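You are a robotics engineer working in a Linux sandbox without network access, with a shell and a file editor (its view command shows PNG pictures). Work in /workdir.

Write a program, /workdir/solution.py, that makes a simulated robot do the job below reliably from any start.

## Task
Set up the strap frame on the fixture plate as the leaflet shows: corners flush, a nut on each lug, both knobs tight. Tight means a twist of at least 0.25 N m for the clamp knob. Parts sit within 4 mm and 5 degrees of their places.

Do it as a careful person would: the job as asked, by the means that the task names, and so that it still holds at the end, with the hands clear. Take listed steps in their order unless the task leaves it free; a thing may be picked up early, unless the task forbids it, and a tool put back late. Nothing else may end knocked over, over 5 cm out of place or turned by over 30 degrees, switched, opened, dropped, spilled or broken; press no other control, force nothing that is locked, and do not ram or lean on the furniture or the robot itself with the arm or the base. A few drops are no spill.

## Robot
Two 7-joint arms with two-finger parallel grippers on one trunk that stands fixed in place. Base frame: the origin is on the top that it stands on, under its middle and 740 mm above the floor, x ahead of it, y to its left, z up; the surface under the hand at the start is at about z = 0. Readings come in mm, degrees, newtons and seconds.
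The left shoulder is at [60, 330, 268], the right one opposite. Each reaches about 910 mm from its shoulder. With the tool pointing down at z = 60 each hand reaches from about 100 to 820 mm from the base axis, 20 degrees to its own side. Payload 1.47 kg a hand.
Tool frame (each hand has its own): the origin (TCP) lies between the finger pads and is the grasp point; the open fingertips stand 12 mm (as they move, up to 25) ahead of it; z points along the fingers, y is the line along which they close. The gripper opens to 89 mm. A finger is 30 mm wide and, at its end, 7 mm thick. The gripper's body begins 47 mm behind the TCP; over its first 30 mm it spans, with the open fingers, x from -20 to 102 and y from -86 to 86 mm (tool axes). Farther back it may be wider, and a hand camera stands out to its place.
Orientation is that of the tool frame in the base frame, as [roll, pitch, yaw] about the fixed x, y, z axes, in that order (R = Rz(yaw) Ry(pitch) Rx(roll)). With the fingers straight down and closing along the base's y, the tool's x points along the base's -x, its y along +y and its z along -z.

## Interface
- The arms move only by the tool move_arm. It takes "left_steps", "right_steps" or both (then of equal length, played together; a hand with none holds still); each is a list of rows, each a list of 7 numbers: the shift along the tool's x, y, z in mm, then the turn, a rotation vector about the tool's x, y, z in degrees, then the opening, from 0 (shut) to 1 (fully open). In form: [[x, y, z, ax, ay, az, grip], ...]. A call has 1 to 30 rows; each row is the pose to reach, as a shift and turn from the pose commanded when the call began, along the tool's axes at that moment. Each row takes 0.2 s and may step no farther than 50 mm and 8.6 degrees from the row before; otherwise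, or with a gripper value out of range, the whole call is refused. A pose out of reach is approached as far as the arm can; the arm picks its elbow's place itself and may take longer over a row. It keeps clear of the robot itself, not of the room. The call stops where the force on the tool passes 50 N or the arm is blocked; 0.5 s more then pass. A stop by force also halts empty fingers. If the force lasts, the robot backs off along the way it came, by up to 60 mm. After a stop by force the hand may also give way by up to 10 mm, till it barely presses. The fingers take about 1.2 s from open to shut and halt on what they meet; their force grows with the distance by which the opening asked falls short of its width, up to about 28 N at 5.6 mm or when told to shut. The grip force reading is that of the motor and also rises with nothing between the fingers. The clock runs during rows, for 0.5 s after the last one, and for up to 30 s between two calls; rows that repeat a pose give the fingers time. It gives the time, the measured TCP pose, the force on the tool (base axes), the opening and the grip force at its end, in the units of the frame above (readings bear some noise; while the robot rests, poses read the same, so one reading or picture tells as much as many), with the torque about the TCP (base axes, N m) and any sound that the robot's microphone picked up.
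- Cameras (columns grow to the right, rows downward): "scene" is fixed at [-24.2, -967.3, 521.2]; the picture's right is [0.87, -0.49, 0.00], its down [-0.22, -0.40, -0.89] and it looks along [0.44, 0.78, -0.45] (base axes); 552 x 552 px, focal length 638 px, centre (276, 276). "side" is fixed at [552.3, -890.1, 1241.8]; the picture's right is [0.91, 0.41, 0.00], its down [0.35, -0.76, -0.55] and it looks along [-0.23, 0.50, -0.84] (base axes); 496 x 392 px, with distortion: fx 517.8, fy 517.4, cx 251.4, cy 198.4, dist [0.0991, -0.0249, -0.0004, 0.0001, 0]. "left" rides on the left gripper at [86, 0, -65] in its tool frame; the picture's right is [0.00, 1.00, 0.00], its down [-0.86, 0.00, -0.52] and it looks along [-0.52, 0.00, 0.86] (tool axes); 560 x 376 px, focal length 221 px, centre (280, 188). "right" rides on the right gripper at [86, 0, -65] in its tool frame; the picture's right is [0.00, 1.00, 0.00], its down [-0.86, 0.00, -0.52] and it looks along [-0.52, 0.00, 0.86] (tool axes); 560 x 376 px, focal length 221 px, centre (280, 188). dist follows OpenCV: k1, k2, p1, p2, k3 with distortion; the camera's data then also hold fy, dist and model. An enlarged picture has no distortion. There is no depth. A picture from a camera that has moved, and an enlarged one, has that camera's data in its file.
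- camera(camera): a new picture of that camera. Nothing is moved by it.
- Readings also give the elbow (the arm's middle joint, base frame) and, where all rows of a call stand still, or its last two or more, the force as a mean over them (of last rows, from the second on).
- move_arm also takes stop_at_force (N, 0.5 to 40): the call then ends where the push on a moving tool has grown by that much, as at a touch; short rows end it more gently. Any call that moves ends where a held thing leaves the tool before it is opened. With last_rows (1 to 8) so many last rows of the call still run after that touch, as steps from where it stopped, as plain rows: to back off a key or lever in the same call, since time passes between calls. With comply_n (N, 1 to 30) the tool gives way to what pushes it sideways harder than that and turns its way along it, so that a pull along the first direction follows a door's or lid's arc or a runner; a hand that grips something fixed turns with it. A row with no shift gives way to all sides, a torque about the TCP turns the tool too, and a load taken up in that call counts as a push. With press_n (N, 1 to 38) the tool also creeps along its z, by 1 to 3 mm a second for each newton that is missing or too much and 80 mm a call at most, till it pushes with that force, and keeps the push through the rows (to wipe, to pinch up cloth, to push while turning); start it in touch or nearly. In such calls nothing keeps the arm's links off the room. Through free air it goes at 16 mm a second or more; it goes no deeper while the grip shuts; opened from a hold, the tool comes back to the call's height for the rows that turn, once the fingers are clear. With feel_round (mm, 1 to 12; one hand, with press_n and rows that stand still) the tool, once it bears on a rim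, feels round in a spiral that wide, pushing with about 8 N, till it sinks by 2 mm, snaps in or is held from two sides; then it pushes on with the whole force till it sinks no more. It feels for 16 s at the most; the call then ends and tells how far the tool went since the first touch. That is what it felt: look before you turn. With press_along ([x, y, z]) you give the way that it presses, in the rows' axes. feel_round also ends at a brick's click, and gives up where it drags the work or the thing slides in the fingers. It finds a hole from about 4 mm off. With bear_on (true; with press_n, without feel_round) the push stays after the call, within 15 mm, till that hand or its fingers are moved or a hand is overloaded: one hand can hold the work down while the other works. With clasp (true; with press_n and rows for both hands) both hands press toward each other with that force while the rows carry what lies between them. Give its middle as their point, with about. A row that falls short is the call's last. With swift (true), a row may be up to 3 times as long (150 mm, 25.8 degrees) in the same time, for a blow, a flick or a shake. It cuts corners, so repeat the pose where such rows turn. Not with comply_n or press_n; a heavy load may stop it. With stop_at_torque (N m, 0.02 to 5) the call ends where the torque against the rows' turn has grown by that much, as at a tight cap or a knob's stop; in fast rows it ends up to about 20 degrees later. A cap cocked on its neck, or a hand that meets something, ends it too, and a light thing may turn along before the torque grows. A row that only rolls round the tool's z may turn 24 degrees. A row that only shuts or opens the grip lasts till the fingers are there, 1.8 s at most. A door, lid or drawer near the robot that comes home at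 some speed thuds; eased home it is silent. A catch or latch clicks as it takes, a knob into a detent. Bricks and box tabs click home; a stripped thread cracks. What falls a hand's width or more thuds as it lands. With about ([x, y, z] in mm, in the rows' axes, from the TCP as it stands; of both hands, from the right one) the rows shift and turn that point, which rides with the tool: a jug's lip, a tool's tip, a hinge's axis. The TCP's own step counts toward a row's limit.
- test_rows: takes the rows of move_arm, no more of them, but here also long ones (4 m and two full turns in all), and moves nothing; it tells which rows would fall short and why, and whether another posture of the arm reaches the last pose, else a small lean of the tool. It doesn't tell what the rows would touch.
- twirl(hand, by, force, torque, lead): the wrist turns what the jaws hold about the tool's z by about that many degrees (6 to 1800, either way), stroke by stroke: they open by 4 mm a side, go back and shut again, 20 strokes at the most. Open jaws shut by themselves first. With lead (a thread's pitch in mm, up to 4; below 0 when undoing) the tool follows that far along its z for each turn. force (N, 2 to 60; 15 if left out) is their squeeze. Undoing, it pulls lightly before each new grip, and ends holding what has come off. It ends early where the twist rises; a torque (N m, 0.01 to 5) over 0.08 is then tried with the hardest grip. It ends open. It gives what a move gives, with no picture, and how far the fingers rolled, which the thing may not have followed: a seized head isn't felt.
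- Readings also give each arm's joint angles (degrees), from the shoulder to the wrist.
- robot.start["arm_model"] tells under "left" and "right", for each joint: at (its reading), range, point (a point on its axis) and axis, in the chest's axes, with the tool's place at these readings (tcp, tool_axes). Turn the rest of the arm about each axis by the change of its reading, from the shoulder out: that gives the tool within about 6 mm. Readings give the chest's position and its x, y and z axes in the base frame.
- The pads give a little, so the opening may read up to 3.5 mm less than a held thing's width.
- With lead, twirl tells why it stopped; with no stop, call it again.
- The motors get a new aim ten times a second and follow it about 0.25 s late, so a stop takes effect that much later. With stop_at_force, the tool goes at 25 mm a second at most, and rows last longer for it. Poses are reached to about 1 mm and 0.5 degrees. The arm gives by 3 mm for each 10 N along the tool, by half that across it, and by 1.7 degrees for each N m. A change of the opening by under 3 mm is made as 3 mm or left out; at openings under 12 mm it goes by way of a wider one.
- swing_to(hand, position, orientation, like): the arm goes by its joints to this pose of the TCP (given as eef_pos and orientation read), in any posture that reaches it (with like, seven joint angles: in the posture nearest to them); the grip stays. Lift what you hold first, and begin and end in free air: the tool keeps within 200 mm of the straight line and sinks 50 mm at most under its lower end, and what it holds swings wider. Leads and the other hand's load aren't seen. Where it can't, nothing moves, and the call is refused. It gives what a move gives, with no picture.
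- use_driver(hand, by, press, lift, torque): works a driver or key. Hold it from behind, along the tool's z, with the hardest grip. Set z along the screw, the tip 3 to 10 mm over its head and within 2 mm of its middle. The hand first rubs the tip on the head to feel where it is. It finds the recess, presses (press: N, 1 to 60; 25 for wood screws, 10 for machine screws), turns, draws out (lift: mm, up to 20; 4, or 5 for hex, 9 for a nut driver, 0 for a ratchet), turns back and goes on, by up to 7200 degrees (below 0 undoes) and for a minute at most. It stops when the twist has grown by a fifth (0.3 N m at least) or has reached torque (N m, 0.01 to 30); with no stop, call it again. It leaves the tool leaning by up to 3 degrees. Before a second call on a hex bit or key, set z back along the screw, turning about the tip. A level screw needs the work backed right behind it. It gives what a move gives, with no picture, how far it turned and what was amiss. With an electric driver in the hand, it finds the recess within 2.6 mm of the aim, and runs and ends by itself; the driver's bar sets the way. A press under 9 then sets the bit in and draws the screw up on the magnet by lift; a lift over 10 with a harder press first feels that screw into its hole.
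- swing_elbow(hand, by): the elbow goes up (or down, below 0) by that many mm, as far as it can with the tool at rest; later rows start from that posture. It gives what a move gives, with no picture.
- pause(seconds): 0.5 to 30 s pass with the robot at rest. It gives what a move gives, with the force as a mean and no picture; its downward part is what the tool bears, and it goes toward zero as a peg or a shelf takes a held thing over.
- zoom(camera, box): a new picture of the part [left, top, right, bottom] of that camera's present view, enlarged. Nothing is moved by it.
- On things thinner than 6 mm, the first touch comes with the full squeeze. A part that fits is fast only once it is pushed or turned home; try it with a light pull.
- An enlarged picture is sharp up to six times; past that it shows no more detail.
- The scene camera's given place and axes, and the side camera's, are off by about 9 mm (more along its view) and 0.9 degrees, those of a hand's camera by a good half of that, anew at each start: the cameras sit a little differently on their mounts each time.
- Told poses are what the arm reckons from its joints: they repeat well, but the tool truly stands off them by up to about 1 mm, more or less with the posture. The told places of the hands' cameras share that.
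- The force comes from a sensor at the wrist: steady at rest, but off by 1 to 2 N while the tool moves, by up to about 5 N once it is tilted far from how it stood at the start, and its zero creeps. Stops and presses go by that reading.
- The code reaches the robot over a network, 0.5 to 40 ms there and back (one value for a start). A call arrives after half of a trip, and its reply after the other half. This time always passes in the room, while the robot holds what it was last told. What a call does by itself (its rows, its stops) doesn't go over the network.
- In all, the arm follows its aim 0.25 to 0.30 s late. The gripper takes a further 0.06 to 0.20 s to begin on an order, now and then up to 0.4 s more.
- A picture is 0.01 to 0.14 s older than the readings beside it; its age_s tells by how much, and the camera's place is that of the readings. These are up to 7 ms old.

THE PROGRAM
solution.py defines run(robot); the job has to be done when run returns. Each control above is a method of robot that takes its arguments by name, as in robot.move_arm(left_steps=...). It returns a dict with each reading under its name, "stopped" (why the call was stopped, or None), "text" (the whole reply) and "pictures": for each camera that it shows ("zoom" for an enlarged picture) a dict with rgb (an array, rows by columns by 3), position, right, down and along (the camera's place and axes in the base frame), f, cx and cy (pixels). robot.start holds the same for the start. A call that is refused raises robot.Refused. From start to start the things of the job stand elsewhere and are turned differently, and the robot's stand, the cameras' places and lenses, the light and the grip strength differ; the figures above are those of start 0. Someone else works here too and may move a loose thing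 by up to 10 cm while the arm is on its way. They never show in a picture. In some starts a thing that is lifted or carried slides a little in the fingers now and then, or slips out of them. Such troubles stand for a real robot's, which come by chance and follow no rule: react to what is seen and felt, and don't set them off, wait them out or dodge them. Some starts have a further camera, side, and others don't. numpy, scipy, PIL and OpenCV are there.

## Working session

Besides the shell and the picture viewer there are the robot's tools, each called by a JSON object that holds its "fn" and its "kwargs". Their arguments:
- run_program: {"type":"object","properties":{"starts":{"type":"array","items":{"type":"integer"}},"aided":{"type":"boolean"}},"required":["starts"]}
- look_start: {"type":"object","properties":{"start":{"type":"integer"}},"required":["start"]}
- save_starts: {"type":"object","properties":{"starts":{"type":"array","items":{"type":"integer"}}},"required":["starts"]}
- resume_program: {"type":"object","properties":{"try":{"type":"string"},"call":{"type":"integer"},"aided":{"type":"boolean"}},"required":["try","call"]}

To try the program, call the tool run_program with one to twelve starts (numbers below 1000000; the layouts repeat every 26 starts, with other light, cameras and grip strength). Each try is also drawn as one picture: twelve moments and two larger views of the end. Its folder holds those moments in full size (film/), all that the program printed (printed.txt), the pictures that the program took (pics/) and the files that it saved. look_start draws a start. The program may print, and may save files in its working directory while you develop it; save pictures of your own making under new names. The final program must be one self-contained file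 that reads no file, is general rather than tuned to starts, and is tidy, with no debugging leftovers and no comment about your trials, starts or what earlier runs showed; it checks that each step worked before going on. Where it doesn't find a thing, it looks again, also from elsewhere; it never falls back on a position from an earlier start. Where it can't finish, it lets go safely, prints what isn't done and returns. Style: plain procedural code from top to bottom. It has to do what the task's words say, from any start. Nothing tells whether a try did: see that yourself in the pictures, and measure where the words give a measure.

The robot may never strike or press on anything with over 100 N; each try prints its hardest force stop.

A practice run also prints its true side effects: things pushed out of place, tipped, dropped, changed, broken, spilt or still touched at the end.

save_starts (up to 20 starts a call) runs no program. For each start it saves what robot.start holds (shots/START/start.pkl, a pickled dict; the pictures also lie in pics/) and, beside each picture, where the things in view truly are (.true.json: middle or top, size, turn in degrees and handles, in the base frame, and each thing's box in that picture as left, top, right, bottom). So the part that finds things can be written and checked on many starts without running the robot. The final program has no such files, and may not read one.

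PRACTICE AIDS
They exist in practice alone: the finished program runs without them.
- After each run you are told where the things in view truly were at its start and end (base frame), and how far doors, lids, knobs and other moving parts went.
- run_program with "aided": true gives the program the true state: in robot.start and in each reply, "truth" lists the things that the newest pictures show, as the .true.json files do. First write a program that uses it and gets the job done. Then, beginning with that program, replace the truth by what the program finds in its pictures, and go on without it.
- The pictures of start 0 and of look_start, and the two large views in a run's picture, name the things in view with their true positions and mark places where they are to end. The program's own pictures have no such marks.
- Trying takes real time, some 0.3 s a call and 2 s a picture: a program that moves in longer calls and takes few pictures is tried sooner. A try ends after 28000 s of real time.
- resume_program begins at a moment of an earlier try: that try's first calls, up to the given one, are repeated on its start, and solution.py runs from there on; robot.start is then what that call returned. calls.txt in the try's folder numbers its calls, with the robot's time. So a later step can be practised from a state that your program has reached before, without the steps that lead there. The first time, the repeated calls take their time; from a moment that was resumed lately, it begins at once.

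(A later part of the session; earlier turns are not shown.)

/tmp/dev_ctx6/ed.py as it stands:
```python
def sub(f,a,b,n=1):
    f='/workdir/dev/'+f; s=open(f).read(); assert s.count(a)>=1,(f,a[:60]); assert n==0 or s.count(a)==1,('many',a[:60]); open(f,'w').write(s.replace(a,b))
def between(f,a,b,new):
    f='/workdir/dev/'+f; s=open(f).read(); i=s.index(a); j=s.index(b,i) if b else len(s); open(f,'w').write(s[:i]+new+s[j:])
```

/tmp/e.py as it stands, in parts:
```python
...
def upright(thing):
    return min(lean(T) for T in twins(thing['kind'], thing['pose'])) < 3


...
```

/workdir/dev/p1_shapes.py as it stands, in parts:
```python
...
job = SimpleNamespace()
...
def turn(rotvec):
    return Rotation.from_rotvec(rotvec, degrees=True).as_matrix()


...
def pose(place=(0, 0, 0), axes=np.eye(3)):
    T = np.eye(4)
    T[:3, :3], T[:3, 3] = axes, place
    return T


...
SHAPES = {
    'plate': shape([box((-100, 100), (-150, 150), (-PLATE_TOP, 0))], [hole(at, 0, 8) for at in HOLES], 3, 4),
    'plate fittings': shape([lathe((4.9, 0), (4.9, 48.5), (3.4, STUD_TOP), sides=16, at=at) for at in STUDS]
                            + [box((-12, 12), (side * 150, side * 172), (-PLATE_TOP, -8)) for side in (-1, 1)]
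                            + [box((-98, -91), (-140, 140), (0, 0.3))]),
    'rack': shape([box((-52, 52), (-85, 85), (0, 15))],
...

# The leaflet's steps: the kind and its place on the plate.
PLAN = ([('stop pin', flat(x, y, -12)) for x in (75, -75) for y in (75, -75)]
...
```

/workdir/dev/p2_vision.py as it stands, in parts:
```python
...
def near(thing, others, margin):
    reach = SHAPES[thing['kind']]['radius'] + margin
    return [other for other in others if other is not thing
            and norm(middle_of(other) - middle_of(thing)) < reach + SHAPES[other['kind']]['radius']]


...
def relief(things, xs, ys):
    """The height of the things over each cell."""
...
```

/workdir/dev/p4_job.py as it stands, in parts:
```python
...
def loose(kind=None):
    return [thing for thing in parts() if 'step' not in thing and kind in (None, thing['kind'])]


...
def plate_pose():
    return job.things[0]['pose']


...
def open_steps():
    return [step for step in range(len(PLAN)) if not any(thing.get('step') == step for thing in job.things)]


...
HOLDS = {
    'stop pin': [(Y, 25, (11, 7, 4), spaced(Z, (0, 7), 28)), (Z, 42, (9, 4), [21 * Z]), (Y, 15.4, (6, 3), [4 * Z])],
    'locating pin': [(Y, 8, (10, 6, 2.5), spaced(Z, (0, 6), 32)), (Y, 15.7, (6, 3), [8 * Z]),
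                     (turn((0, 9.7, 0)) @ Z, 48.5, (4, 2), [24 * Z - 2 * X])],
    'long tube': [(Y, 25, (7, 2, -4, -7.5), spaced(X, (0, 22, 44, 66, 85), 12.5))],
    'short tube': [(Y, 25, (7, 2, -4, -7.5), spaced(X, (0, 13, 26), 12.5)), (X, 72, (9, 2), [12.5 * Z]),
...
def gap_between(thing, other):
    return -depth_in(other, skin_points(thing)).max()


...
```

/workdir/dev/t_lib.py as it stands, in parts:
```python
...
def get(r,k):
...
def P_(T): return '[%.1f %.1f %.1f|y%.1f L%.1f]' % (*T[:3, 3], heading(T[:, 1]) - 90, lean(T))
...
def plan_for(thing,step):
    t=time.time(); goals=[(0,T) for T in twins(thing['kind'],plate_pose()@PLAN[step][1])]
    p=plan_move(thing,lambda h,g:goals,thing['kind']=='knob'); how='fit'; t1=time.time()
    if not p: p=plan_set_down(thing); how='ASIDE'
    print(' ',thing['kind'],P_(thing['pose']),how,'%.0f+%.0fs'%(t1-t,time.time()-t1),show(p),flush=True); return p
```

```bash
cd /workdir; cat dev/p2c_find.py; cat /tmp/g2.py; cat dev/t_lib.py
```

```text
# ---------------------------------------------------------------- finding things

def best_views(views, thing, others, count=4):
    """The views that show a thing largest and most nearly whole."""
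    skin = skin_points(thing)
    skin = skin[::len(skin) // 40 + 1]
    worth = np.array([in_sight(view, skin, others).mean() ** 2 * view['f']
                      / norm(view['eye'][:3, 3] - middle_of(thing)) for view in views])
    return [views[k] for k in np.argsort(-worth)[:count] if worth[k] > 0.1 * worth.max()]


def rating(views, thing, others):
    """From 0 to 1, how sure it is that a thing lies as its pose says."""
    views = best_views(views, thing, others)
    if not views or overlaps(thing, others):
        return 0.0
    colour = ramp(colour_share(views, thing, others), -0.1, 0.4)
    return own_share(views, thing, others) * colour * (1 if len(views) > 1 else 0.7)


def examine(views, kind, T, others):
    """Fits a kind near a pose, lying level or leaning on something, and tells how sure that is."""
    thing, radius = dict(kind=kind, pose=T, sure=0.0), SHAPES[kind]['radius']
    views = best_views(views, thing, others)
    if not views:
        return thing
    thing['pose'], share = fit(views, kind, T, (6, 6, 0, 0, 0, min(25, 500 / radius)), others)
    if kind == 'knob' and 5 < lean(T) < 175:
        thing['pose'], share = fit(views, kind, thing['pose'], (2, 2, 2, 0, 0, 30), others, thing['pose'][:3, :3])
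    thing['sure'] = rating(views, thing, others)
    if len(views) > 1 and share > 0.2 and thing['sure'] < 0.8:
        sway = min(22, 500 / radius)
        leaning = dict(kind=kind, pose=fit(views, kind, thing['pose'], (4, 4, 6, sway, sway, sway / 2), others,
                                           rounds=5)[0])
        skin = skin_points(leaning)
        propped = any(depth_in(other, skin).max() > -2.5 for other in near(leaning, others, 5))
        leaning['sure'] = rating(views, leaning, others) - (0.07 if propped else 0.22)
        changed = abs(lean(leaning['pose']) - lean(T)) > 2 or abs(middle_of(leaning) - middle_of(thing))[2] > 2.5
        if changed and skin[:, 2].min() > -2 and leaning['sure'] > thing['sure']:
            return leaning
    return thing


def surest(views, candidates, count, others):
    """Up to so many of the candidates, each of which is sure even where the ones before it are there."""
    found = []
    while len(found) < count:
        candidates = [thing for thing in candidates if thing['sure'] > 0.3]
        if not candidates:
            break
        found.append(max(candidates, key=lambda thing: thing['sure']))
        candidates = [dict(thing, sure=min(thing['sure'], rating(views, thing, others + found)))
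                      if near(thing, found, 40) else thing for thing in without(candidates, *found)]
    return found


def find(views, kind, count, others, region, guesses=()):
    """Up to so many things of a kind, the surest first: at the guessed poses, by its colour in each way
    that it can lie, and at last by its edges alone."""
    searches = [partial(proposals, views, kind, way, region, others, count + 3) for way in WAYS[kind]]
    searches += [partial(edge_proposals, views, kind, region, others, count + 7)] * (kind in HOLDS)
    candidates, found = [examine(views, kind, T, others) for T in guesses], []
    for search in searches:
        for T in search():
            thing = examine(views, kind, T, others)
            candidates.append(dict(thing, sure=thing['sure'] - 0.04 * (lean(T) > 3)))
        found = surest(views, candidates, count, others)
        if sum(thing['sure'] > 0.62 for thing in found) == count:
            break
    return found


def spot_plate(view):
    """The plate's rough pose: a blue-grey slab with the yellow stripe along its front. None if it is not seen."""
    xs, ys = (np.arange(low, high, CELL) for low, high in BENCH)
    slab = np.nan_to_num(from_above([view], 'any', xs, ys, PLATE_TOP)[0], nan=0.5)
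    yellow, brown = (np.nan_to_num(from_above([view], colour, xs, ys, PLATE_TOP)[0]) for colour in ('brass', 'wood'))
    slab, yellow = slab * (1 - brown), cv2.dilate(yellow, np.ones((5, 5), np.uint8))
    candidates = []
    for yaw in range(0, 360, 4):
        inside, ring = footprint('plate', flat(0, 0, 0, yaw), -1)
        score = filtered(slab, inside - 0.8 * ring)
        for x, y in apply(flat(0, 0, 0, yaw), [(-95, y, 0) for y in range(-135, 136, 30)])[:, :2] / CELL:
            score += 0.05 * np.roll(yellow, (-round(x), -round(y)), (0, 1))
        i, j = np.unravel_index(score.argmax(), score.shape)
        candidates.append((score.max(), xs[i], ys[j], yaw))
    _, x, y, yaw = max(candidates)
    T, _ = fit([view], 'plate', flat(x, y, PLATE_TOP, yaw), (12, 12, 18, 0, 0, 4))
    tipped, share = fit([view], 'plate', T, (3, 3, 3, 1.2, 1.2, 1.2), rounds=2)
    return flat(*tipped[:2, 3], PLATE_TOP, heading(tipped[:, 0])) if share > 0.45 else None


def find_leaflet(views, plate, others):
    """The leaflet's easel, looked for all over the space behind the plate."""
    fits = []
    for x in range(160, 380, 45):
        for y in range(-150, 151, 60):
            T = plate @ flat(x, y, -PLATE_TOP)
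            fits.append(fit(best_views(views, dict(kind='leaflet', pose=T), ()), 'leaflet', T,
                            (30, 40, 0, 0, 0, 10), others, rounds=5))
    T, share = max(fits, key=lambda found: found[1])
    return [dict(kind='leaflet', pose=T)] if share > 0.45 else []


def find_clutter(views, known, region):
    """Posts that fill whatever else stands on the bench: space where no view sees through to the bare top."""
    xs, ys = (np.arange(low, high, 12.0) for low, high in region)
    solid = cv2.dilate(relief(known, xs, ys), np.ones((3, 3), np.uint8)) == 0
    tops = np.zeros(solid.shape, np.float32)
    for z in range(30, 120, 15):
        bare = from_above(views, 'table', xs, ys, z)
        grid = np.stack(np.broadcast_arrays(xs[:, None], ys, z), axis=2)
        for view, cells in zip(views, bare):
            cells[~in_sight(view, grid.reshape(-1, 3), known).reshape(solid.shape)] = np.nan
        filled = np.isfinite(bare).any(0) & (np.nan_to_num(bare).max(0) < 0.5)
        solid = binary_opening(solid & (filled | binary_closing(filled, np.ones((3, 3)))), np.ones((4, 4)))
        tops[binary_dilation(solid)] = z + 15
    return [dict(kind='clutter', pose=flat(xs[i], ys[j], tops[i, j])) for i, j in np.argwhere(tops)]
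exec(open('/workdir/dev/t_lib.py').read())
get('026_start89','stock'); get('026_start89',305)
th=[t for t in loose('short tube') if abs(t['pose'][0,3]-383)<5][0]; print(th['pose'].round(2), cover_of(th))
A=aims(th); print(len(A),[(a.width,round(a.cost,1),len(a.picks)) for a in A[:12]])
pts=obstacles(th)
for a in A[:6]:
    v=list(grips('short tube',a,(0,5,-5))); print(len(v),[room_at(T@g,a.width,pts) for _,g in v[:3] for _,T in a.picks], [len(reachable(h,a.picks,v[0][1])) for h in SIDES],[len(downward(rests(th,WAYS['short tube'][0])(h,a.grip),a.grip,1/30)) for h in SIDES])
import sys,pickle,time,os,json,glob
exec(''.join(open('/workdir/dev/'+f).read() for f in('p1_shapes.py','p2_vision.py','p2b_search.py','p2c_find.py','p3_arm.py','p4_job.py')))
from PIL import Image
np.set_printoptions(suppress=True,linewidth=170,precision=2)
exec('def crop'+open('/workdir/dev/t_off.py').read().split('def crop')[1])
def rundir(r): return sorted(glob.glob(f'/workdir/runs/{r}*'))[-1] if not os.path.isdir(f'/workdir/runs/{r}') else f'/workdir/runs/{r}'
def get(r,k):
    f=sorted(glob.glob(rundir(r)+'/d/'+('%03d_*'%k if isinstance(k,int) else '*'+k+'*')))[0]; d=pickle.load(open(f,'rb'))
    if 'job' in d: job.__dict__.update(d['job'])
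    if 'things' in d: job.__dict__.update(d)
    for t in getattr(job,'things',[]):
        if 'place' in t: t['step'] = min((k for k in range(len(PLAN)) if PLAN[k][0] == t['kind']), key=lambda k: norm((PLAN[k][1] - t['place'])[:2, 3]))
    if getattr(job,'things',None) and job.things[0]['kind']=='plate' and not any(t['kind']=='wall' for t in job.things): job.things.insert(2,dict(kind='wall',pose=job.things[0]['pose']))
    if 'tint' in d: job.table_tint=d['tint']
    if 'start' in d: job.robot=SimpleNamespace(start=d['start'])
    return d
def P_(T): return '[%.1f %.1f %.1f|y%.1f L%.1f]' % (*T[:3, 3], heading(T[:, 1]) - 90, lean(T))
def show(r):
    return r and '%s cost %.1f w%.0f pick %s -> %s tool %s open %.0f/%.0f hover %.1f grip %s' % (r.hand, r.cost, r.width, Q_(r.pick.pose @ r.grip), P_(r.place.pose), Q_(r.place.pose @ r.grip), r.pick.opening, r.place.opening, r.place.hover, apply(r.grip,(0,0,finger_reach(r.width))).round(1))
def Q_(T): return '[%.0f %.0f %.0f|y%.0f L%.0f%s]' % (*T[:3, 3], heading(T[:, 1]) - 90, lean(-T), 'u' if T[2,0]>0 else 'd')
def plan_for(thing,step):
    t=time.time(); goals=[(0,T) for T in twins(thing['kind'],plate_pose()@PLAN[step][1])]
    p=plan_move(thing,lambda h,g:goals,thing['kind']=='knob'); how='fit'; t1=time.time()
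    if not p: p=plan_set_down(thing); how='ASIDE'
    print(' ',thing['kind'],P_(thing['pose']),how,'%.0f+%.0fs'%(t1-t,time.time()-t1),show(p),flush=True); return p
```

```bash
cd /workdir; cat dev/p2b_search.py; cat dev/debug.py; cat dev/build.sh
```

```text
# ---------------------------------------------------------------- finding things by their edges

BINS = 8
DIRECTIONS = Rotation.random(200, random_state=0).apply((0, 0, 1))


def silhouettes(model):
    """For each of the directions: points spread over the outline that a shape shows from there, and their tangents."""
    if 'silhouettes' not in model:
        picks = []
        for direction in DIRECTIONS:
            keep, weight = edges_from(model['middle'] + 300 * direction, model, 400)
            run = np.cumsum(weight[keep] * norm(np.cross(model['along'][keep], direction), axis=1))
            picks.append(keep[np.searchsorted(run, run[-1] * (np.arange(36) + 0.5) / 36)])
        model['silhouettes'] = np.float32((model['point'] - model['middle'])[picks]), np.float32(model['along'][picks])
    return model['silhouettes']


def bin_of(x, y):
    return np.rint(np.arctan2(y, x) * (BINS / np.pi)).astype(int) % BINS


def stray_edges(view, others):
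    """For each direction and pixel: how strong an edge runs there that none of the known things accounts for."""
    image = cv2.GaussianBlur(view['rgb'].astype(np.float32), (0, 0), 1.0)
    slopes = [cv2.Sobel(image, -1, *order, scale=0.25) / (cv2.blur(image.mean(2), (9, 9))[..., None] + 25)
              for order in ((1, 0), (0, 1))]
    contrasts = []
    for angle in np.arange(BINS) * np.pi / BINS:
        slope = slopes[1] * np.float32(np.cos(angle)) - slopes[0] * np.float32(np.sin(angle))
        contrasts.append(np.sqrt(slope.mean(2) ** 2 + 3 * slope.var(2)))
    known, fingers = np.zeros((BINS, *image.shape[:2]), np.uint8), finger_mask(view)
    _, uv, normal, _ = known_edges(view, others)
    for place, tangent in zip(uv, normal[:, ::-1] * (1, -1)):
        ends = np.int32([place - 3 * tangent, place + 3 * tangent]).tolist()
        for layer in bin_of(*tangent) + np.arange(-1, 2):
            cv2.line(known[layer % BINS], *ends, 1, 8)
    layers = []
    for k in range(BINS):
        strength = np.maximum(contrasts[k] - contrasts[k - BINS // 2] - 0.015, 0) * (known[k] == 0) * ~fingers
        layers.append(np.uint8(255 * strength / (strength + 0.06)))
    return layers


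def spread_out(layers, reach):
    """Edge layers widened by so many pixels, less what chance would give in their neighbourhood."""
    disc = cv2.getStructuringElement(cv2.MORPH_ELLIPSE, (2 * reach + 1,) * 2)
    wide = [cv2.GaussianBlur(cv2.dilate(layer, disc), (0, 0), reach / 2) for layer in layers]
    return np.array([np.int8(np.int16(layer) // 2 - cv2.blur(layer, (12 * reach,) * 2) // 3) for layer in wide])


def edge_match(view, layers, model, axes, middles):
    """For many poses, from 0 to 1, how well the shape's outline meets the edge layers; NaN if it is out of view."""
    back = np.float32(inv(view['eye']))
    sights = np.einsum('nji,nj->ni', axes, np.float32(view['eye'][:3, 3]) - middles)
    facing = (sights @ np.float32(DIRECTIONS.T)).argmax(1)
    turned = (back[:3, :3] @ axes).transpose(0, 2, 1)
    points, tangents = (values[facing] @ turned for values in silhouettes(model))
    points += apply(back, middles)[:, None]
    rays = points[..., :2] / np.maximum(points[..., 2:], 1)
    u, v = (np.int32(view['centre'][k] + np.float32(view['f']) * rays[..., k]) for k in range(2))
    inside = (u >= 0) & (u < view['size'][0]) & (v >= 0) & (v < view['size'][1])
    bins = bin_of(*(tangents[..., k] - rays[..., k] * tangents[..., 2] for k in range(2)))
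    return np.where(inside.mean(1) > 0.6, (layers[bins, v * inside, u * inside] * inside).mean(1) / 127, np.nan)


def come_to_rest(model, axes, places, ground, rng):
    """Tips shapes over places on the ground till their middles are as low as can be. Gives their axes and middles."""
    xs, ys, heights = ground
    skin = model['skin'] - model['middle']
    skin = np.float32(skin[np.unique(np.rint(skin / max(5, model['radius'] / 9)), axis=0, return_index=True)[1]]).T
    axes, cells = np.float32(axes), np.float32((places - (xs[0], ys[0])) / CELL + 0.5)

    def height(axes, cells):
        i, j = (np.int32(axes[:, k] @ skin / CELL + cells[:, k, None]) for k in range(2))
        under = heights.take(i * len(ys) + j, mode='clip')
        return (under - axes[:, 2] @ skin).max(1)

    z = height(axes, cells)
    for angle in (32, 22, 15, 10, 7, 4, 2):
        first = rng.uniform(0, 2 * np.pi)
        for side in first + np.arange(5) * 0.8 * np.pi:
            tipped = np.float32(turn((angle * np.cos(side), angle * np.sin(side), 0))) @ axes
            lower = height(tipped, cells)
            better = lower < z - 0.2
            axes[better], z[better] = tipped[better], lower[better]
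    return axes, np.float32(np.column_stack([places, z]))


def edge_proposals(views, kind, region, others, count):
    """The poses, however they lean, at which a kind's outline best meets the edges that nothing else accounts for."""
    model, rng = SHAPES[kind], np.random.default_rng(0)
    xs, ys = (np.arange(low - 110, high + 110, CELL) for low, high in region)
    ground = xs, ys, relief([other for other in others if other['kind'] != 'clutter'], xs, ys)
    layers = [spread_out(stray_edges(view, others), 3) for view in views]

    grid = np.stack(np.broadcast_arrays(xs[:, None], ys, ground[2] + 8), axis=2)
    stir = mean_seen([looked_up(view, np.maximum(layer.max(0), 0), grid) for view, layer in zip(views, layers)])
    stir = (cv2.GaussianBlur(stir, (0, 0), 4) ** 2 * (ground[2] < 100))[55:-55, 55:-55].ravel() + 1e-9
    places = grid[55:-55, 55:-55, :2].reshape(-1, 2)[rng.choice(len(stir), 60000, p=stir / stir.sum())]
    odds = np.array([1 + way.period * model['radius'] / 400 for way in WAYS[kind]])
    ways = np.array([way.pose[:3, :3] for way in WAYS[kind]])[rng.choice(len(odds), len(places), p=odds / odds.sum())]
    axes = turn(np.outer(rng.uniform(0, 360, len(places)), (0, 0, 1))) @ ways

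    for survivors, children in ((400, 40), (100, 60), (count, 0)):
        batches = [come_to_rest(model, axes[k:k + 4000], places[k:k + 4000], ground, rng)
                   for k in range(0, len(axes), 4000)]
        scores = np.hstack([[edge_match(view, layer, model, *batch) for view, layer in zip(views, layers)]
                            for batch in batches])
        scores = np.nansum(scores, 0) / (np.isfinite(scores).sum(0) + 1)
        axes, middles = (np.concatenate(part)[np.argsort(-scores)] for part in zip(*batches))
        spots = np.column_stack([middles[:, :2] / 10, 1.5 * np.abs(axes[:, 2, 2])])
        best = np.sort(np.unique(np.rint(spots), axis=0, return_index=True)[1])[:survivors]
        if not children:
            return [pose(middles[k], Rotation.from_matrix(axes[k]).as_matrix()) @ pose(-model['middle']) for k in best]
        best = np.repeat(best, children)
        places = middles[best, :2] + rng.normal(0, 2.5, (len(best), 2))
        axes = turn(np.outer(rng.normal(0, min(12, 200 / model['radius']), len(best)), (0, 0, 1))) @ axes[best]


# ======== dev only
import time as _time, pickle as _pickle, os as _os, traceback as _tb
np.set_printoptions(suppress=True, linewidth=200, precision=1)
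_D = dict(n=0, t0=_time.time(), k=0, depth=0)
def say(*a):
    print('%4d %5.0f' % (_D['n'], _time.time() - _D['t0']), *a, file=open('say.txt', 'a'))
def _P(T):
    if T is None: return None
    return '[%.1f %.1f %.1f|y%.1f L%.1f]' % (*T[:3, 3], heading(T[:, 1]) - 90, min(lean(T), 180 - lean(T)))
def _keep(tag, obj):
    _D['k'] += 1
    _os.makedirs('d', exist_ok=True)
    _pickle.dump(obj, open('d/%03d_%s.pkl' % (_D['k'], tag), 'wb'))
    return _D['k']
def _slim(views): return [dict(v, cache={}) for v in views]
def _state(): return {k: v for k, v in job.__dict__.items() if k not in ('robot', 'reading')}
class _Spy:
    def __init__(s, robot): s.r, s.start, s.Refused = robot, robot.start, robot.Refused
    def __getattr__(s, name):
        def f(**kw):
            _D['n'] += 1
            try: r = getattr(s.r, name)(**kw)
            except s.Refused as x:
                say('   REFUSED', name, x); raise
            h = kw.get('hand') or ('left' if 'left_steps' in kw else 'right')
            if name == 'test_rows' and 'short' in r['text']: say('   test_rows', r['text'][:300])
            if name in ('move_arm', 'swing_to', 'twirl'):
                opt = {k: v for k, v in kw.items() if not k.endswith('steps') and k not in ('hand', 'position', 'orientation', 'like')}
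                say('     ', name[:5], h[0], np.array(r[h + '_eef_pos']), 'F', np.array(r[h + '_contact_force']), 'w', r[h + '_grip_width'], r[h + '_grip_force'], 't%.0f' % r['t'], opt or '', r['stopped'] or '',
                    np.round(np.array(r[h + '_joint angles']) - kw['like']) if 'like' in kw and np.abs(np.array(r[h + '_joint angles']) - kw['like']).max() > 12 else '')
                if name == 'twirl' or 'feel_round' in kw: say('   TEXT', [l for l in r['text'].split('\n') if not l.startswith(('left_', 'right_', 'chest', 't:'))], r[h + '_moment'], r[h + '_joint angles'])
            return r
        return f
def _wrap(name, after=None, before=None):
    f = globals()[name]
    def g(*a, **kw):
        if before: before(*a, **kw)
        r = f(*a, **kw)
        if after: after(r, *a, **kw)
        return r
    globals()[name] = g
def _fit_after(r, views, kind, T, spread, others=(), axes=np.eye(3), rounds=4):
    import sys
    who = sys._getframe(2).f_code.co_name
    if len(views) == 1 and sys._getframe(3).f_code.co_name != 'find' and who in ('sight', 'check_hold', 'plate_seen', 'inspect', '<genexpr>'):
        m = SHAPES[kind]['middle']
        k = _keep(who, dict(views=_slim(views[:1] if len(views) < 2 else [dict(views[0], rgb=None)]), kind=kind, T0=T, T=r[0], spread=spread, others=[o for o in others if o['kind'] != 'clutter'], axes=axes, share=r[1], tint=job.table_tint))
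        say('   fit', k, who, kind, 'share %.2f' % r[1], 'd', axes.T @ (apply(r[0], m) - apply(T, m)), axes.T @ rotvec_of(r[0][:3, :3] @ T[:3, :3].T))
_wrap('fit', _fit_after)
_wrap('calibrate', lambda r, v, p: say('calibrate', len(v), _P(r), job.camera_fix[v[0]['hand']][:3, 3], _keep('cal', dict(views=_slim(v), plate=p))))
_wrap('map_bench', lambda r, v: say('stock', _keep('stock', dict(views=_slim(v), job=_state(), start={k: x for k, x in job.robot.start.items() if k != 'pictures'})), *['%s %.2f %s;' % (t['kind'], t.get('sure', 1), _P(t['pose'])) for t in job.things if t['kind'] in WAYS and 'step' not in t], sum(t['kind'] == 'clutter' for t in job.things)))
def _ts_before(views, region, last_seen=()):
    _D['had'] = [(t, 'step' in t) for t in parts()]
    if np.ptp(region[1]) < 800: _D['tk'] = _keep('take', dict(views=_slim(views), region=region, last_seen=last_seen, job=_state()))
def _ts_after(r, views, region, last_seen=()):
    if np.ptp(region[1]) < 800:
        had = [t for t, _ in _D['had']]; d = lambda t: '%s %.2f %s;' % (t['kind'], t['sure'], _P(t['pose']))
        say('find', _D['tk'], '%dv r%.0f' % (len(views), np.ptp(region[1]) / 2), 'NEW', *map(d, without(parts(), *had)), *['GONE ' + t['kind'] + _P(t['pose']) for t in without(had, *parts())], *['SHIFTED ' + d(t) for t, f in _D['had'] if f and 'step' not in t])
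_wrap('take_stock', _ts_after, _ts_before)
_wrap('set_aside', before=lambda t: say('ASIDE', t['kind'], _P(t['pose'])))
def _plan_after(r, t, g, centred=False):
    say('plan', t['kind'], _P(t['pose']), '%.0fs' % (_time.time() - _D['tp']), r and '%s cost %.1f w%.0f pick %s -> %s tool %s open %.0f/%.0f hover %.1f' % (r.hand, r.cost, r.width, _P(r.pick.pose @ r.grip), _P(r.place.pose), _P(r.place.pose @ r.grip), r.pick.opening, r.place.opening, r.place.hover), '' if r else _keep('noplan', _state()))
_wrap('plan_move', _plan_after, lambda *a, **k: _D.update(tp=_time.time()))
_wrap('fit_part', before=lambda k: (say('STEP', k, PLAN[k][0], PLAN[k][1][:2, 3], _keep('step', _state()))))
_wrap('travel', lambda r, h, T: r or say('   NO ROUTE', h, _P(T)))
_init = Trouble.__init__
class _Enough(Exception): pass
def _trouble(s, *a):
    say('TROUBLE', *a); _init(s, *a); _D['troubles'] = _D.get('troubles', 0) + 1
    if _D['troubles'] > _MAX_TROUBLES: raise _Enough
Trouble.__init__ = _trouble
def _survey_before():
    _D['surveys'] = _D.get('surveys', 0) + 1
    if _D['surveys'] > _MAX_SURVEYS: raise _Enough
_wrap('survey', before=_survey_before)
_MAX_TROUBLES, _MAX_SURVEYS = 14, 4
_wrap('settle', before=lambda h, T, r: say('         err', (tool(h) - T)[:3, 3], '%.1f' % apart(tool(h), T)[1]) if not r['stopped'] else None)
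_wrap('inspect', lambda r, v, t, g, reach: say('misfit' if reach < 5 else '   review', t['kind'], '%.2f' % r[1], (r[0] - g)[:3, 3], '%.1f' % misfit(dict(t, pose=r[0]), g)[1]) if reach < 5 or r[1] < 0.45 or max(misfit(dict(t, pose=r[0]), g)) > 2 else None)
_run = run
def run(robot):
    try: _run(_Spy(robot))
    except _Enough: print('dev limit')
    except Exception:
        say(_tb.format_exc()); raise
    say('END')
_RES = '/workdir/dev/resume.txt'
if _os.path.exists(_RES):
    import glob as _glob
    _r, _k = open(_RES).read().split()
    def _load(pat): return _pickle.load(open(sorted(_glob.glob(f'/workdir/runs/{_r}/d/{pat}'))[0], 'rb'))
    def get_ready(robot):
        now = dict(robot.start)
        robot.start = dict(_load('*stock*')['start'])
        job.__dict__.update(_load('%03d_step*' % int(_k)), robot=robot, reading=dict(robot.start, **now))
        for hand in SIDES: job.aim[hand] = tool(hand)
        for t in job.things:
            if 'place' in t: t['step'] = min((k for k in range(len(PLAN)) if PLAN[k][0] == t['kind']), key=lambda k: norm((PLAN[k][1] - t['place'])[:2, 3]))
        job.shaken, job.surveys, job.unfound, job.mishaps = False, 0, 0, []
    find_plate = first_survey = lambda: None
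_wrap('carry', lambda r, h, T: r or say('   NO ROUTE low', h, _P(T)))
_wrap('low_path', lambda r, h, T: r is None or say('   low path', len(r), 'z %.0f..%.0f' % (r[:, 2, 3].min(), r[:, 2, 3].max())))
_DROPS = '/workdir/dev/drops.txt'
if _os.path.exists(_DROPS):
    _rng = np.random.default_rng(); _dropped = set(); _carry = carry; _MAX_TROUBLES = 40
    def carry(hand, T):
        import sys
        step = open_steps()[0]
        if not _dropped:
            _D['plan'] = eval(open(_DROPS).read(), dict(rng=_rng)); _dropped.add(-1); say('DROPS', _D['plan'])
        path = low_path(hand, T) if step in _D['plan'] and step not in _dropped and sys._getframe(2).f_code.co_name == 'seat' else None
        if path is None or len(path) < 6: return _carry(hand, T)
        _dropped.add(step); move(hand, path[0], step=25); steps = steps_through(path)
        w = np.array([1 + 9 * on_plate(dict(job.held, pose=P @ job.held['in_hand']), 0) for P in steps[3:]], float)
        k = _rng.choice(len(w), p=w / w.sum()) + 1
        for j in range(0, k - 4, 20): move(hand, *steps[j:min(j + 20, k - 4)])
        rows = rows_through(hand, steps[max(0, k - 4):k + 3])
        for row in rows[hand + '_steps'][-3:]: row[6] = min(1, (job.held['width'] + 12) / 89)
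        say('DROP', job.held['kind'], _P(steps[k + 1]), 'plate xy', apply(inv(plate_pose()), steps[k + 1][:3, 3]))
        call('move_arm', **rows); job.aim[hand] = tool(hand); set_grip(hand, 0)
#!/bin/bash
cd /workdir/dev; cat p1_shapes.py p2_vision.py p2b_search.py p2c_find.py p3_arm.py p4_job.py > ../solution.py
[ "$1" = final ] || cat debug.py >> ../solution.py
python -c "import ast;ast.parse(open('/workdir/solution.py').read())" && wc -l ../solution.py
```

```bash
cd /workdir; cat dev/p2_vision.py
```

```text
# ---------------------------------------------------------------- fitting shapes to pictures

def make_view(picture, hand, tool_pose, width):
    """A picture with its camera's pose, as told and as calibrated, and the fingers that are in the way."""
    axes = Rotation.from_matrix(np.array([picture['right'], picture['down'], picture['along']]).T).as_matrix()
    told = pose(picture['position'], axes)
    fingers = [apply(tool_pose, box(*(corners + ((-1,), (1,))).T)) for corners in finger_boxes(width, width)]
    return dict(rgb=picture['rgb'], told=told, eye=told @ job.camera_fix[hand], hand=hand, f=picture['f'],
                centre=np.array((picture['cx'], picture['cy'])), size=np.array(picture['rgb'].shape[1::-1]),
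                fingers=fingers, finger_hulls=[planes_of(piece) for piece in fingers], cache={})


def pixels(view, points):
    local = apply(inv(view['eye']), points)
    return view['centre'] + view['f'] * local[..., :2] / np.maximum(local[..., 2:], 1)


def hidden(points, eye, hulls):
    """Which points lie behind or inside one of the convex hulls, seen from the eye."""
    out = np.zeros(len(points), bool)
    for planes in hulls:
        rate = (eye - points) @ planes[:, :3].T + 1e-9
        crossing = -(points @ planes[:, :3].T + planes[:, 3] + 0.15) / rate
        enter = np.where(rate < 0, crossing, -np.inf).max(1)
        leave = np.where(rate > 0, crossing, np.inf).min(1)
        out |= (enter < leave) & (leave > 0) & (enter < 1)
    return out


def in_sight(view, points, others):
    """Which points the view shows, past the fingers and the other things."""
    uv, eye = pixels(view, points), view['eye'][:3, 3]
    seen = ((uv > 4) & (uv < view['size'] - 4)).all(1) & ~hidden(points, eye, view['finger_hulls'])
    rays = (points - eye) / norm(points - eye, axis=1)[:, None]
    for other in others:
        model, back = SHAPES[other['kind']], inv(other['pose'])
        near = seen & (norm(np.cross(rays, middle_of(other) - eye), axis=1) < model['radius'])
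        if near.any():
            seen[near] = ~hidden(apply(back, points[near]), apply(back, eye), model['hulls'])
    return seen


def without(things, *left_out):
    return [thing for thing in things if not any(thing is other for other in left_out)]


def middle_of(thing):
    return apply(thing['pose'], SHAPES[thing['kind']]['middle'])


def edges_from(eye, model, most):
    """Which of a shape's edge points show from a place in its own frame, and the weights of all."""
    front1, front2 = (((eye - model['point']) * model[side]).sum(1) > 0 for side in ('n1', 'n2'))
    weight = np.where(front1 != front2, 1.0, model['crease'] * front1)
    keep = np.flatnonzero(weight)
    keep = keep[::len(keep) // most + 1]
    return keep[~hidden(model['point'][keep], eye, model['hulls'])], weight


def outline(view, model, T, others, most=600):
    """The edge points that the view should show: places, pixels, normals in the picture and weights."""
    keep, weight = edges_from(apply(inv(T), view['eye'][:3, 3]), model, most)
    keep = keep[in_sight(view, apply(T, model['point'][keep]), others)]
    points = apply(T, model['point'][keep])
    uv = pixels(view, points)
    tangent = (pixels(view, points + 0.01 * model['along'][keep] @ T[:3, :3].T) - uv) * 100
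    length = norm(tangent, axis=1) + 1e-6
    return points, uv, tangent[:, ::-1] * (-1, 1) / length[:, None], weight[keep] * length


def edge_strength(view, uv, normal, step, reach):
    """The contrast across each edge point, at so many steps to either side of it."""
    level = int(np.clip(np.log2(step) + 0.5, 0, 3))
    if 'pyramid' not in view['cache']:
        pyramid = view['cache']['pyramid'] = [cv2.GaussianBlur(view['rgb'].astype(np.float32), (0, 0), 0.7)]
        for _ in range(3):
            pyramid.append(cv2.pyrDown(pyramid[-1]))
    line = uv[:, None] - 0.5 + normal[:, None] * np.arange(-reach - 1, reach + 2)[:, None] * step
    slide = normal[:, None, ::-1] * (1.2 * step, -1.2 * step)
    colour = sum(cv2.remap(view['cache']['pyramid'][level], np.float32((line + k * slide) / 2 ** level), None,
                           cv2.INTER_LINEAR, borderMode=cv2.BORDER_REPLICATE) for k in (-1, 0, 1)) / 3
    slope = colour[:, 2:] - colour[:, :-2]
    return np.sqrt(slope.mean(2) ** 2 + 3 * slope.var(2)) / (colour.mean((1, 2))[:, None] + 25)


def edge_readings(views, model, T, basis, others, scale, reach):
    """For all edge points: how they shift with the pose, the contrast round them and their weight."""
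    shifts, strengths, weights = [np.zeros((0, 6))], [np.zeros((0, 2 * reach + 1))], [np.zeros(0)]
    for view in views:
        points, uv, normal, weight = outline(view, model, T, others)
        if len(points) >= 8:
            arm = points - apply(T, model['middle'])
            motion = basis[:3].T[:, None] + np.cross(np.radians(basis[3:].T)[:, None], arm)
            shift = ((pixels(view, points + 0.001 * motion) - uv) * normal).sum(2).T * 1000
            step = max(1.0, np.percentile(norm(shift, axis=1), 90) * scale / 7)
            shifts.append(shift / step)
            strengths.append(edge_strength(view, uv, normal, step, reach))
            weights.append(weight / max(2 * step, weight.mean()))
    return np.vstack(shifts), np.vstack(strengths), np.concatenate(weights)


TRIALS = np.vstack([np.zeros(6), np.random.default_rng(0).uniform(-1, 1, (1200, 6))])


def fit(views, kind, T, spread, others=(), axes=np.eye(3), rounds=4):
    """Moves a pose, by about its spread along and round the axes, till the shape's edges lie on the
    pictures' edges. Gives the pose and the share of the outline that was found."""
    model, spread = SHAPES[kind], np.array(spread, float)
    basis, free = np.kron(np.eye(2), axes) * spread, spread > 0
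    moved, share = np.zeros(6), 0.0
    for scale in [0.5 ** k for k in range(rounds)] + [0, 0, 0]:
        reach = 10 if scale else 4
        shift, strength, weight = edge_readings(views, model, T, basis, others, scale, reach)
        rows = np.arange(len(shift))
        if not len(rows):
            return T, 0.0
        if scale:
            response = strength / (strength + 0.12) * weight[:, None] / weight.sum()
            response[:, [0, -1]] = np.median(response, axis=1)[:, None]
            trials = TRIALS * scale * free
            at = np.clip(np.rint(trials @ shift.T).astype(int) + reach, 0, 2 * reach)
            change = trials[(response[rows, at].sum(1) - 0.01 * ((trials + moved) ** 2).sum(1)).argmax()]
        else:
            inner = strength[:, 1:-1]
            peaks = inner * (inner >= strength[:, :-2]) * (inner >= strength[:, 2:])
            best = (peaks * np.exp(-np.arange(1 - reach, reach) ** 2 / 8)).argmax(1)
            before, top, after = (strength[rows, best + k] for k in range(3))
            offset = best + 1 - reach + np.clip((after - before) / (2 * (2 * top - before - after) + 1e-6), -0.5, 0.5)
            trust = weight * peaks[rows, best] ** 2 / (top ** 2 + 0.06 ** 2)
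            change = np.zeros(6)
            for _ in range(5):
                w = trust / (1 + (offset - shift @ change) ** 2) ** 2
                change = np.linalg.solve(shift.T @ (shift * w[:, None]) + 4 * np.eye(6),
                                         shift.T @ (w * offset) - 4 * moved)
            share = (trust / (1 + ((offset - shift @ change) / 1.5) ** 4)).sum() / weight.sum()
        moved += change
        twist, middle = basis @ change, apply(T, model['middle'])
        T = pose(middle + twist[:3], turn(twist[3:])) @ pose(-middle) @ T
    return T, share


def edge_hits(view, uv, normal):
    """From 0 to 1, how clearly a picture shows an edge at each point."""
    across = edge_strength(view, uv, normal, 1.0, 2)
    along = edge_strength(view, uv, normal[:, ::-1] * (1, -1), 1.0, 1).mean(1)
    inner = across[:, 1:-1]
    clear = np.maximum((inner * (inner >= across[:, :-2]) * (inner >= across[:, 2:])).max(1) - along, 0)
    return clear ** 2 / (clear ** 2 + 0.04 ** 2)


def known_edges(view, things, low=-np.inf, high=np.inf):
    """The joint outline that the plate and the parts among the things should show, between two pixels of a view."""
    outlines = []
    for thing in things:
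        if thing['kind'] in WAYS or 'plate' in thing['kind']:
            key = thing['kind'], thing['pose'].tobytes()
            if key not in view['cache']:
                view['cache'][key] = outline(view, SHAPES[thing['kind']], thing['pose'], (), 3000)
            outlines.append(view['cache'][key])
    points, uv, normal, weight = (np.concatenate(part) for part in zip(*outlines))
    keep = ((uv > low) & (uv < high)).all(1)
    keep[keep] = in_sight(view, points[keep], things)
    return points[keep], uv[keep], normal[keep], weight[keep]


def own_share(views, thing, others):
    """How much of a thing's outline the views show. Edges that other things account for do not count,
    and those of them that show where the thing would hide them count against it."""
    found, total = 0, 1e-6
    for view in views:
        _, uv, normal, weight = outline(view, SHAPES[thing['kind']], thing['pose'], others)
        if len(uv) < 8:
            continue
        gap = 3 * max(1, view['f'] / norm(view['eye'][:3, 3] - middle_of(thing)))
        points, known_uv, known_normal, known_weight = known_edges(view, others, uv.min(0) - gap, uv.max(0) + gap)
        mine, theirs = (np.column_stack([place / gap, across[:, 0] ** 2 - across[:, 1] ** 2, 2 * across.prod(1)])
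                        for place, across in ((uv, normal), (known_uv, known_normal)))
        own = cKDTree(theirs).query(mine)[0] > 1
        covered = ~in_sight(view, points, [thing]) & (cKDTree(mine).query(theirs)[0] > 1)
        found += (weight * own) @ edge_hits(view, uv, normal)
        total += weight @ np.where(own, 1, 0.25)
        if covered.any():
            found -= 0.5 * known_weight[covered] @ edge_hits(view, known_uv[covered], known_normal[covered])
    return found / total


def calibrate(views, plate):
    """Finds how one hand's camera sits on its mount, from its views of the plate. Gives the plate's pose."""
    marks, sightings = np.array([(x, y, 0) for x, y in HOLES], float), []
    for view in views:
        seen = in_sight(view, apply(plate, marks), ())
        if seen.sum() >= 10:
            T, _ = fit([view], 'plate', plate, (20, 20, 18, 0, 0, 2))
            T, share = fit([view], 'plate', T, (3, 3, 3, 1.2, 1.2, 1.2), rounds=2)
            if share > 0.55:
                sightings.append((view, marks[seen], pixels(view, apply(T, marks[seen]))))
    if len(sightings) < 3:
        raise Trouble('the plate shows in too few pictures')

    def misses(values):
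        fix, T = pose(values[:3], turn(values[3:6])), flat(*values[6:])
        return np.concatenate([((pixels(dict(view, eye=view['told'] @ fix), apply(T, points)) - seen_at).ravel()
                                * 200 / view['f']) for view, points, seen_at in sightings]
                              + [values[:3] / 8, values[3:6], [3 * (values[8] - PLATE_TOP)]])

    best = least_squares(misses, [0] * 6 + [*plate[:3, 3], heading(plate[:, 0])], loss='soft_l1', f_scale=0.5).x
    for view in views:
        job.camera_fix[view['hand']] = pose(best[:3], turn(best[3:6]))
        view['eye'] = view['told'] @ job.camera_fix[view['hand']]
    return flat(*best[6:])


# ---------------------------------------------------------------- finding things by colour

CELL = 2.0
BENCH = ((-80, 760), (-780, 780))


def around(point, reach):
    return np.add.outer(point[:2], (-reach, reach))


def ramp(value, low, high):
    return np.clip((value - low) / (high - low), 0, 1)


def tints(view):
    """Per pixel: log brightness, log of red over green and log of blue over green."""
    red, green, blue = np.log(cv2.GaussianBlur(view['rgb'].astype(np.float32), (0, 0), 1.0) + 6).transpose(2, 0, 1)
    return np.dstack([(red + green + blue) / 3, red - green, blue - green])


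def finger_mask(view):
    mask = np.zeros(view['rgb'].shape[:2], np.uint8)
    for piece in view['fingers']:
        cv2.fillConvexPoly(mask, cv2.convexHull(pixels(view, piece).astype(np.int32)), 1)
    return cv2.dilate(mask, np.ones((9, 9), np.uint8)) > 0


def learn_table_tint(view):
    """The bench top's tint in this hand's camera: the commonest one among the brighter pixels."""
    values = tints(view)[~finger_mask(view)][::7]
    values = values[values[:, 0] > np.percentile(values[:, 0], 50)]
    tint = np.median(values, axis=0)
    for _ in range(5):
        tint = np.median(values[norm(values[:, 1:] - tint[1:], axis=1) < 0.08], axis=0)
    job.table_tint[view['hand']] = tint


def colour_map(view, colour):
    """Per pixel, from 0 to 100, how well it matches a colour; -1 where the fingers are."""
    if 'table' not in view['cache']:
        light, red, blue = (tints(view) - job.table_tint[view['hand']]).transpose(2, 0, 1)
        cool = blue - red
        table = ramp(np.abs(cool), 0.2, 0.1) * ramp(light, -1.2, -0.9)
        maps = dict(table=table, any=1 - table,
                    red=ramp(red, 0.4, 0.6),
                    blue=ramp(cool, 0.55, 0.8),
                    wood=ramp(cool, -0.14, -0.24) * ramp(red, 0.6, 0.45),
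                    brass=ramp(blue + 0.8 * red, -0.2, -0.4) * ramp(red, 0.02, 0.1),
                    black=ramp(light - 0.4 * ramp(cool, 0.1, 0.2), -0.8, -1.15) * ramp(np.hypot(red, blue), 0.55, 0.4),
                    steel=ramp(cool, 0.08, 0.18) * ramp(cool, 0.7, 0.5) * ramp(light, -1.4, -1.1))
        fingers = finger_mask(view)
        view['cache'].update({name: np.int8(np.where(fingers, -1, 100 * m)) for name, m in maps.items()})
    return view['cache'][colour]


def looked_up(view, image, points):
    """An image's values where a view shows points, in hundreds; NaN where they are not in the picture."""
    uv = np.float32(pixels(view, points) - 0.5)
    values = cv2.remap(image, uv.reshape(len(uv), -1, 2), None, cv2.INTER_NEAREST, borderValue=-1)
    return np.where(values < 0, np.nan, np.float32(values) / 100).reshape(points.shape[:-1])


def colour_at(view, colour, points):
    return looked_up(view, colour_map(view, colour), points)


def from_above(views, colour, xs, ys, z):
    """For each view, how well the cells of a level plane match a colour."""
    grid = np.stack(np.broadcast_arrays(xs[:, None], ys, z), axis=2)
    return np.array([colour_at(view, colour, grid) for view in views])


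def mean_seen(values):
    return np.nansum(values, axis=0) / np.maximum(np.isfinite(values).sum(0), 1)


def depth_in(thing, points):
    """How deep points lie in a thing; below 0, they are at least that far outside."""
    local = apply(inv(thing['pose']), points)
    return np.max([-(local @ planes[:, :3].T + planes[:, 3]).max(-1) for planes in SHAPES[thing['kind']]['hulls']], 0)


def skin_points(thing):
    return apply(thing['pose'], SHAPES[thing['kind']]['skin'])


def near(thing, others, margin):
    reach = SHAPES[thing['kind']]['radius'] + margin
    return [other for other in others if other is not thing
            and norm(middle_of(other) - middle_of(thing)) < reach + SHAPES[other['kind']]['radius']]


def overlaps(thing, others):
    """Whether a thing would be inside one of the others. An upright pin may be in a hole of the plate."""
    pegged = 'pin' in thing['kind'] and lean(thing['pose']) < 5
    depths = (depth_in(other, skin_points(thing)) for other in near(thing, others, 0)
              if not (pegged and other['kind'] == 'plate'))
    return any((depth > -0.5).mean() > 0.5 or (depth > 3).mean() > 0.05 for depth in depths)


def relief(things, xs, ys):
    """The height of the things over each cell."""
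    heights = np.zeros((len(xs), len(ys)), np.float32)
    pieces = [apply(thing['pose'], piece) for thing in things for piece in SHAPES[thing['kind']]['pieces']]
    for piece in sorted(pieces, key=lambda piece: piece[:, 2].max()):
        cells = np.rint((piece[:, 1::-1] - (ys[0], xs[0])) / (xs[1] - xs[0])).astype(np.int32)
        cv2.fillConvexPoly(heights, cv2.convexHull(cells), float(piece[:, 2].max()))
    return heights


def footprint(kind, T, z):
    """Two filters: the mean over this cut through the shape, and over a ring round it."""
    ticks = CELL * np.arange(-(SHAPES[kind]['radius'] // CELL + 5), SHAPES[kind]['radius'] // CELL + 6)
    inside = depth_in(dict(kind=kind, pose=T), np.stack(np.broadcast_arrays(ticks[:, None], ticks, z), axis=2)) > 0
    ring = (cv2.dilate(inside.astype(np.uint8), np.ones((7, 7), np.uint8)) > 0) & ~inside
    return inside / inside.sum(), ring / ring.sum()


def filtered(cells, kernel):
    return cv2.filter2D(cells.astype(np.float32), -1, kernel.astype(np.float32), borderType=cv2.BORDER_CONSTANT)


def proposals(views, kind, way, region, others, count):
    """The poses, on the bench or on other things, at which a kind's colour shows in its form."""
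    rest, period, level, colour = way.pose, way.period, way.level, COLOURS.get(kind, 'steel')
    xs, ys = (np.arange(low, high, CELL) for low, high in region)
    yaws = np.arange(0, period, min(20, 300 / SHAPES[kind]['radius']))
    filters = [footprint(kind, flat(0, 0, 0, yaw) @ rest, level) for yaw in yaws]
    heights, poses = relief(others, xs, ys), []
    open_bench = cv2.dilate(heights, np.ones((11, 11), np.uint8)) == 0
    for support, low, high in ((0, 0, 8), (16, 8, 30), (45, 30, 60)):
        seen = mean_seen(from_above(views, colour, xs, ys, support + level)) * (heights < support + level + 2)
        busy = np.maximum(seen, open_bench * mean_seen(from_above(views, 'any', xs, ys, support + level)))
        scores = np.array([np.float16(filtered(seen, inside) - 0.9 * filtered(busy, ring)) for inside, ring in filters])
        best = np.float32(scores.max(0)) * (heights >= low) * (heights < high)
        for _ in range(count):
            i, j = np.unravel_index(best.argmax(), best.shape)
            if best[i, j] < 0.2:
                break
            poses.append(flat(xs[i], ys[j], heights[i, j], yaws[scores[:, i, j].argmax()]) @ rest)
            cv2.circle(best, (int(j), int(i)), 9, 0, -1)
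    return poses


def colour_share(views, thing, others):
    """How much of a thing's surface shows its colour."""
    colour, skin = COLOURS.get(thing['kind'], 'steel'), skin_points(thing)
    skin = skin[::len(skin) // 300 + 1]
    values = [colour_at(view, colour, skin)[in_sight(view, skin, others)] for view in views]
    return float(mean_seen(np.concatenate(values)))
```

```bash
cd /workdir; export OMP_NUM_THREADS=1 PYTHONPATH=$PYTHONPATH:/workdir/dev
python - <<'E'
from ed import *
sub('p1_shapes.py','''# The leaflet's steps:''','''# For parts that look the same when rolled about their x: by what angle.
ROLLS = {'long tube': 90, 'short tube': 90, 'lug': 180, 'nut': 180, 'bar': 180, 'washer': 180}


def righted(kind, T):
    """Of the poses in which a kind fills the same space as in T, the one that is most nearly upright."""
    middle, rolls = pose(SHAPES[kind]['middle']), range(0, 360, ROLLS.get(kind, 360))
    return min((T @ middle @ pose(axes=turn((roll, 0, 0))) @ inv(middle) for roll in rolls), key=lean)


# The leaflet's steps:''')
sub('p2c_find.py','''    thing, radius = dict(kind=kind, pose=T, sure=0.0), SHAPES[kind]['radius']
''','''    T = righted(kind, T)
    thing, radius = dict(kind=kind, pose=T, sure=0.0), SHAPES[kind]['radius']
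''')
sub('p2c_find.py','''            return leaning
''','''            return dict(leaning, pose=righted(kind, leaning['pose']))
''')
E
cat > /tmp/g2.py <<'E'
exec(open('/workdir/dev/t_lib.py').read())
get('026_start89','stock'); get('026_start89',305)
th=[t for t in loose('short tube') if abs(t['pose'][0,3]-383)<5][0]; th['pose']=righted('short tube',th['pose']); print(P_(th['pose']))
plan_for(th,open_steps()[0])
get('026_start79','stock'); get('026_start79',487)
for th in loose('lug'):
    print(P_(th['pose']), P_(inv(plate_pose())@th['pose']), th['sure']); plan_for(th,11)
E
python /tmp/g2.py; cat /tmp/g.py
```

```text
[370.8 238.5 15.0|y-94.5 L22.6]
  short tube [370.8 238.5 15.0|y-94.5 L22.6] fit 9+0s left cost 3.6 w25 pick [370 246 56|y85 L5u] -> [356.3 204.3 4.1|y-180.0 L0.0] tool [365 204 44|y-180 L18d] open 39/39 hover 2.5 grip [-1.2  0.  16.3]
[309.5 -148.3 4.0|y-188.6 L8.1] [27.8 -177.5 -14.1|y-188.6 L8.1] 0.8790200041314352
  lug [309.5 -148.3 4.0|y-188.6 L8.1] ASIDE 3+3s None
exec(open('/workdir/dev/t_lib.py').read())
get('024_start62','stock'); get('024_start62',203)
th=[t for t in loose('stop pin') if abs(t['pose'][0,3]-462)<5][0]
plan_for(th,1)
# pins lying against the plate, rack and rail at random angles
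rng=np.random.default_rng(1)
get('024_start62','stock'); job.mishaps=[]; job.refused=[]
kind=sys.argv[1]; way=WAYS[kind][1]
for k in range(int(sys.argv[2])):
    target=[t for t in job.things if t['kind'] in('plate','rack','rail')][rng.choice([0,0,0,1,2])]
    a=rng.uniform(0,2*np.pi); u=np.array([np.cos(a),np.sin(a),0]); yaw=rng.uniform(0,360); c=target['pose'][:3,3]*(1,1,0)
    for d in np.arange(260,0,-1.):
        th=dict(kind=kind,pose=flat(*(c+d*u),yaw)@way.pose,sure=.8)
        if min(gap_between(th,o) for o in job.things if o['kind'] in('plate','plate fittings','rack','rail'))<0.7: break
    if overlaps(th,job.things) or any(gap_between(th,o)<0 for o in near(th,parts(),5)): continue
    job.things.append(th); plan_for(th,1 if kind=='stop pin' else 4); job.things.pop()
```

```bash
cd /workdir; export OMP_NUM_THREADS=1 PYTHONPATH=$PYTHONPATH:/workdir/dev
cat > /tmp/g3.py <<'E'
exec(open('/workdir/dev/t_lib.py').read())
get('026_start79','stock'); get('026_start79',487)
th=loose('lug')[0]
print([ (t['kind'],round(gap_between(th,t),1)) for t in near(th,job.things,30) if t['kind']!='clutter'])
H=HOLDS['lug']
for depths in ((4.5,3,1.5),(4.5,3,1.5,0),(4.5,3,1.5,0,-1)):
    HOLDS['lug']=[(H[0][0],H[0][1],depths,H[0][3]),(H[1][0],H[1][1],depths,H[1][3]),H[2]]
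    print(depths); plan_for(th,11)
xs,ys=np.arange(200,420,1.),np.arange(-260,-40,1.)
r=relief([t for t in job.things if t['kind']!='wall'],xs,ys); Image.fromarray(np.uint8(np.clip(r*8,0,255))[::-1,::-1]).resize((660,660),0).save('/workdir/m1.png')
E
python /tmp/g3.py
```

```text
[('plate', np.float64(3.4)), ('plate fittings', np.float64(-3.0)), ('wall', np.float64(402.8)), ('rack', np.float64(17.9)), ('rail', np.float64(0.2)), ('locating pin', np.float64(31.6)), ('short tube', np.float64(49.9))]
(4.5, 3, 1.5)
  lug [309.5 -148.3 4.0|y-188.6 L8.1] ASIDE 3+3s None
(4.5, 3, 1.5, 0)
  lug [309.5 -148.3 4.0|y-188.6 L8.1] fit 3+0s left cost 3.9 w58 pick [313 -149 28|y81 L8d] -> [256.8 -95.8 18.1|y-180.0 L0.0] tool [257 -96 43|y90 L0d] open 72/72 hover 0.0 grip [0. 0. 3.]
(4.5, 3, 1.5, 0, -1)
  lug [309.5 -148.3 4.0|y-188.6 L8.1] fit 3+0s left cost 3.9 w58 pick [313 -149 28|y81 L8d] -> [256.8 -95.8 18.1|y-180.0 L0.0] tool [257 -96 43|y90 L0d] open 72/72 hover 0.0 grip [0. 0. 3.]
```

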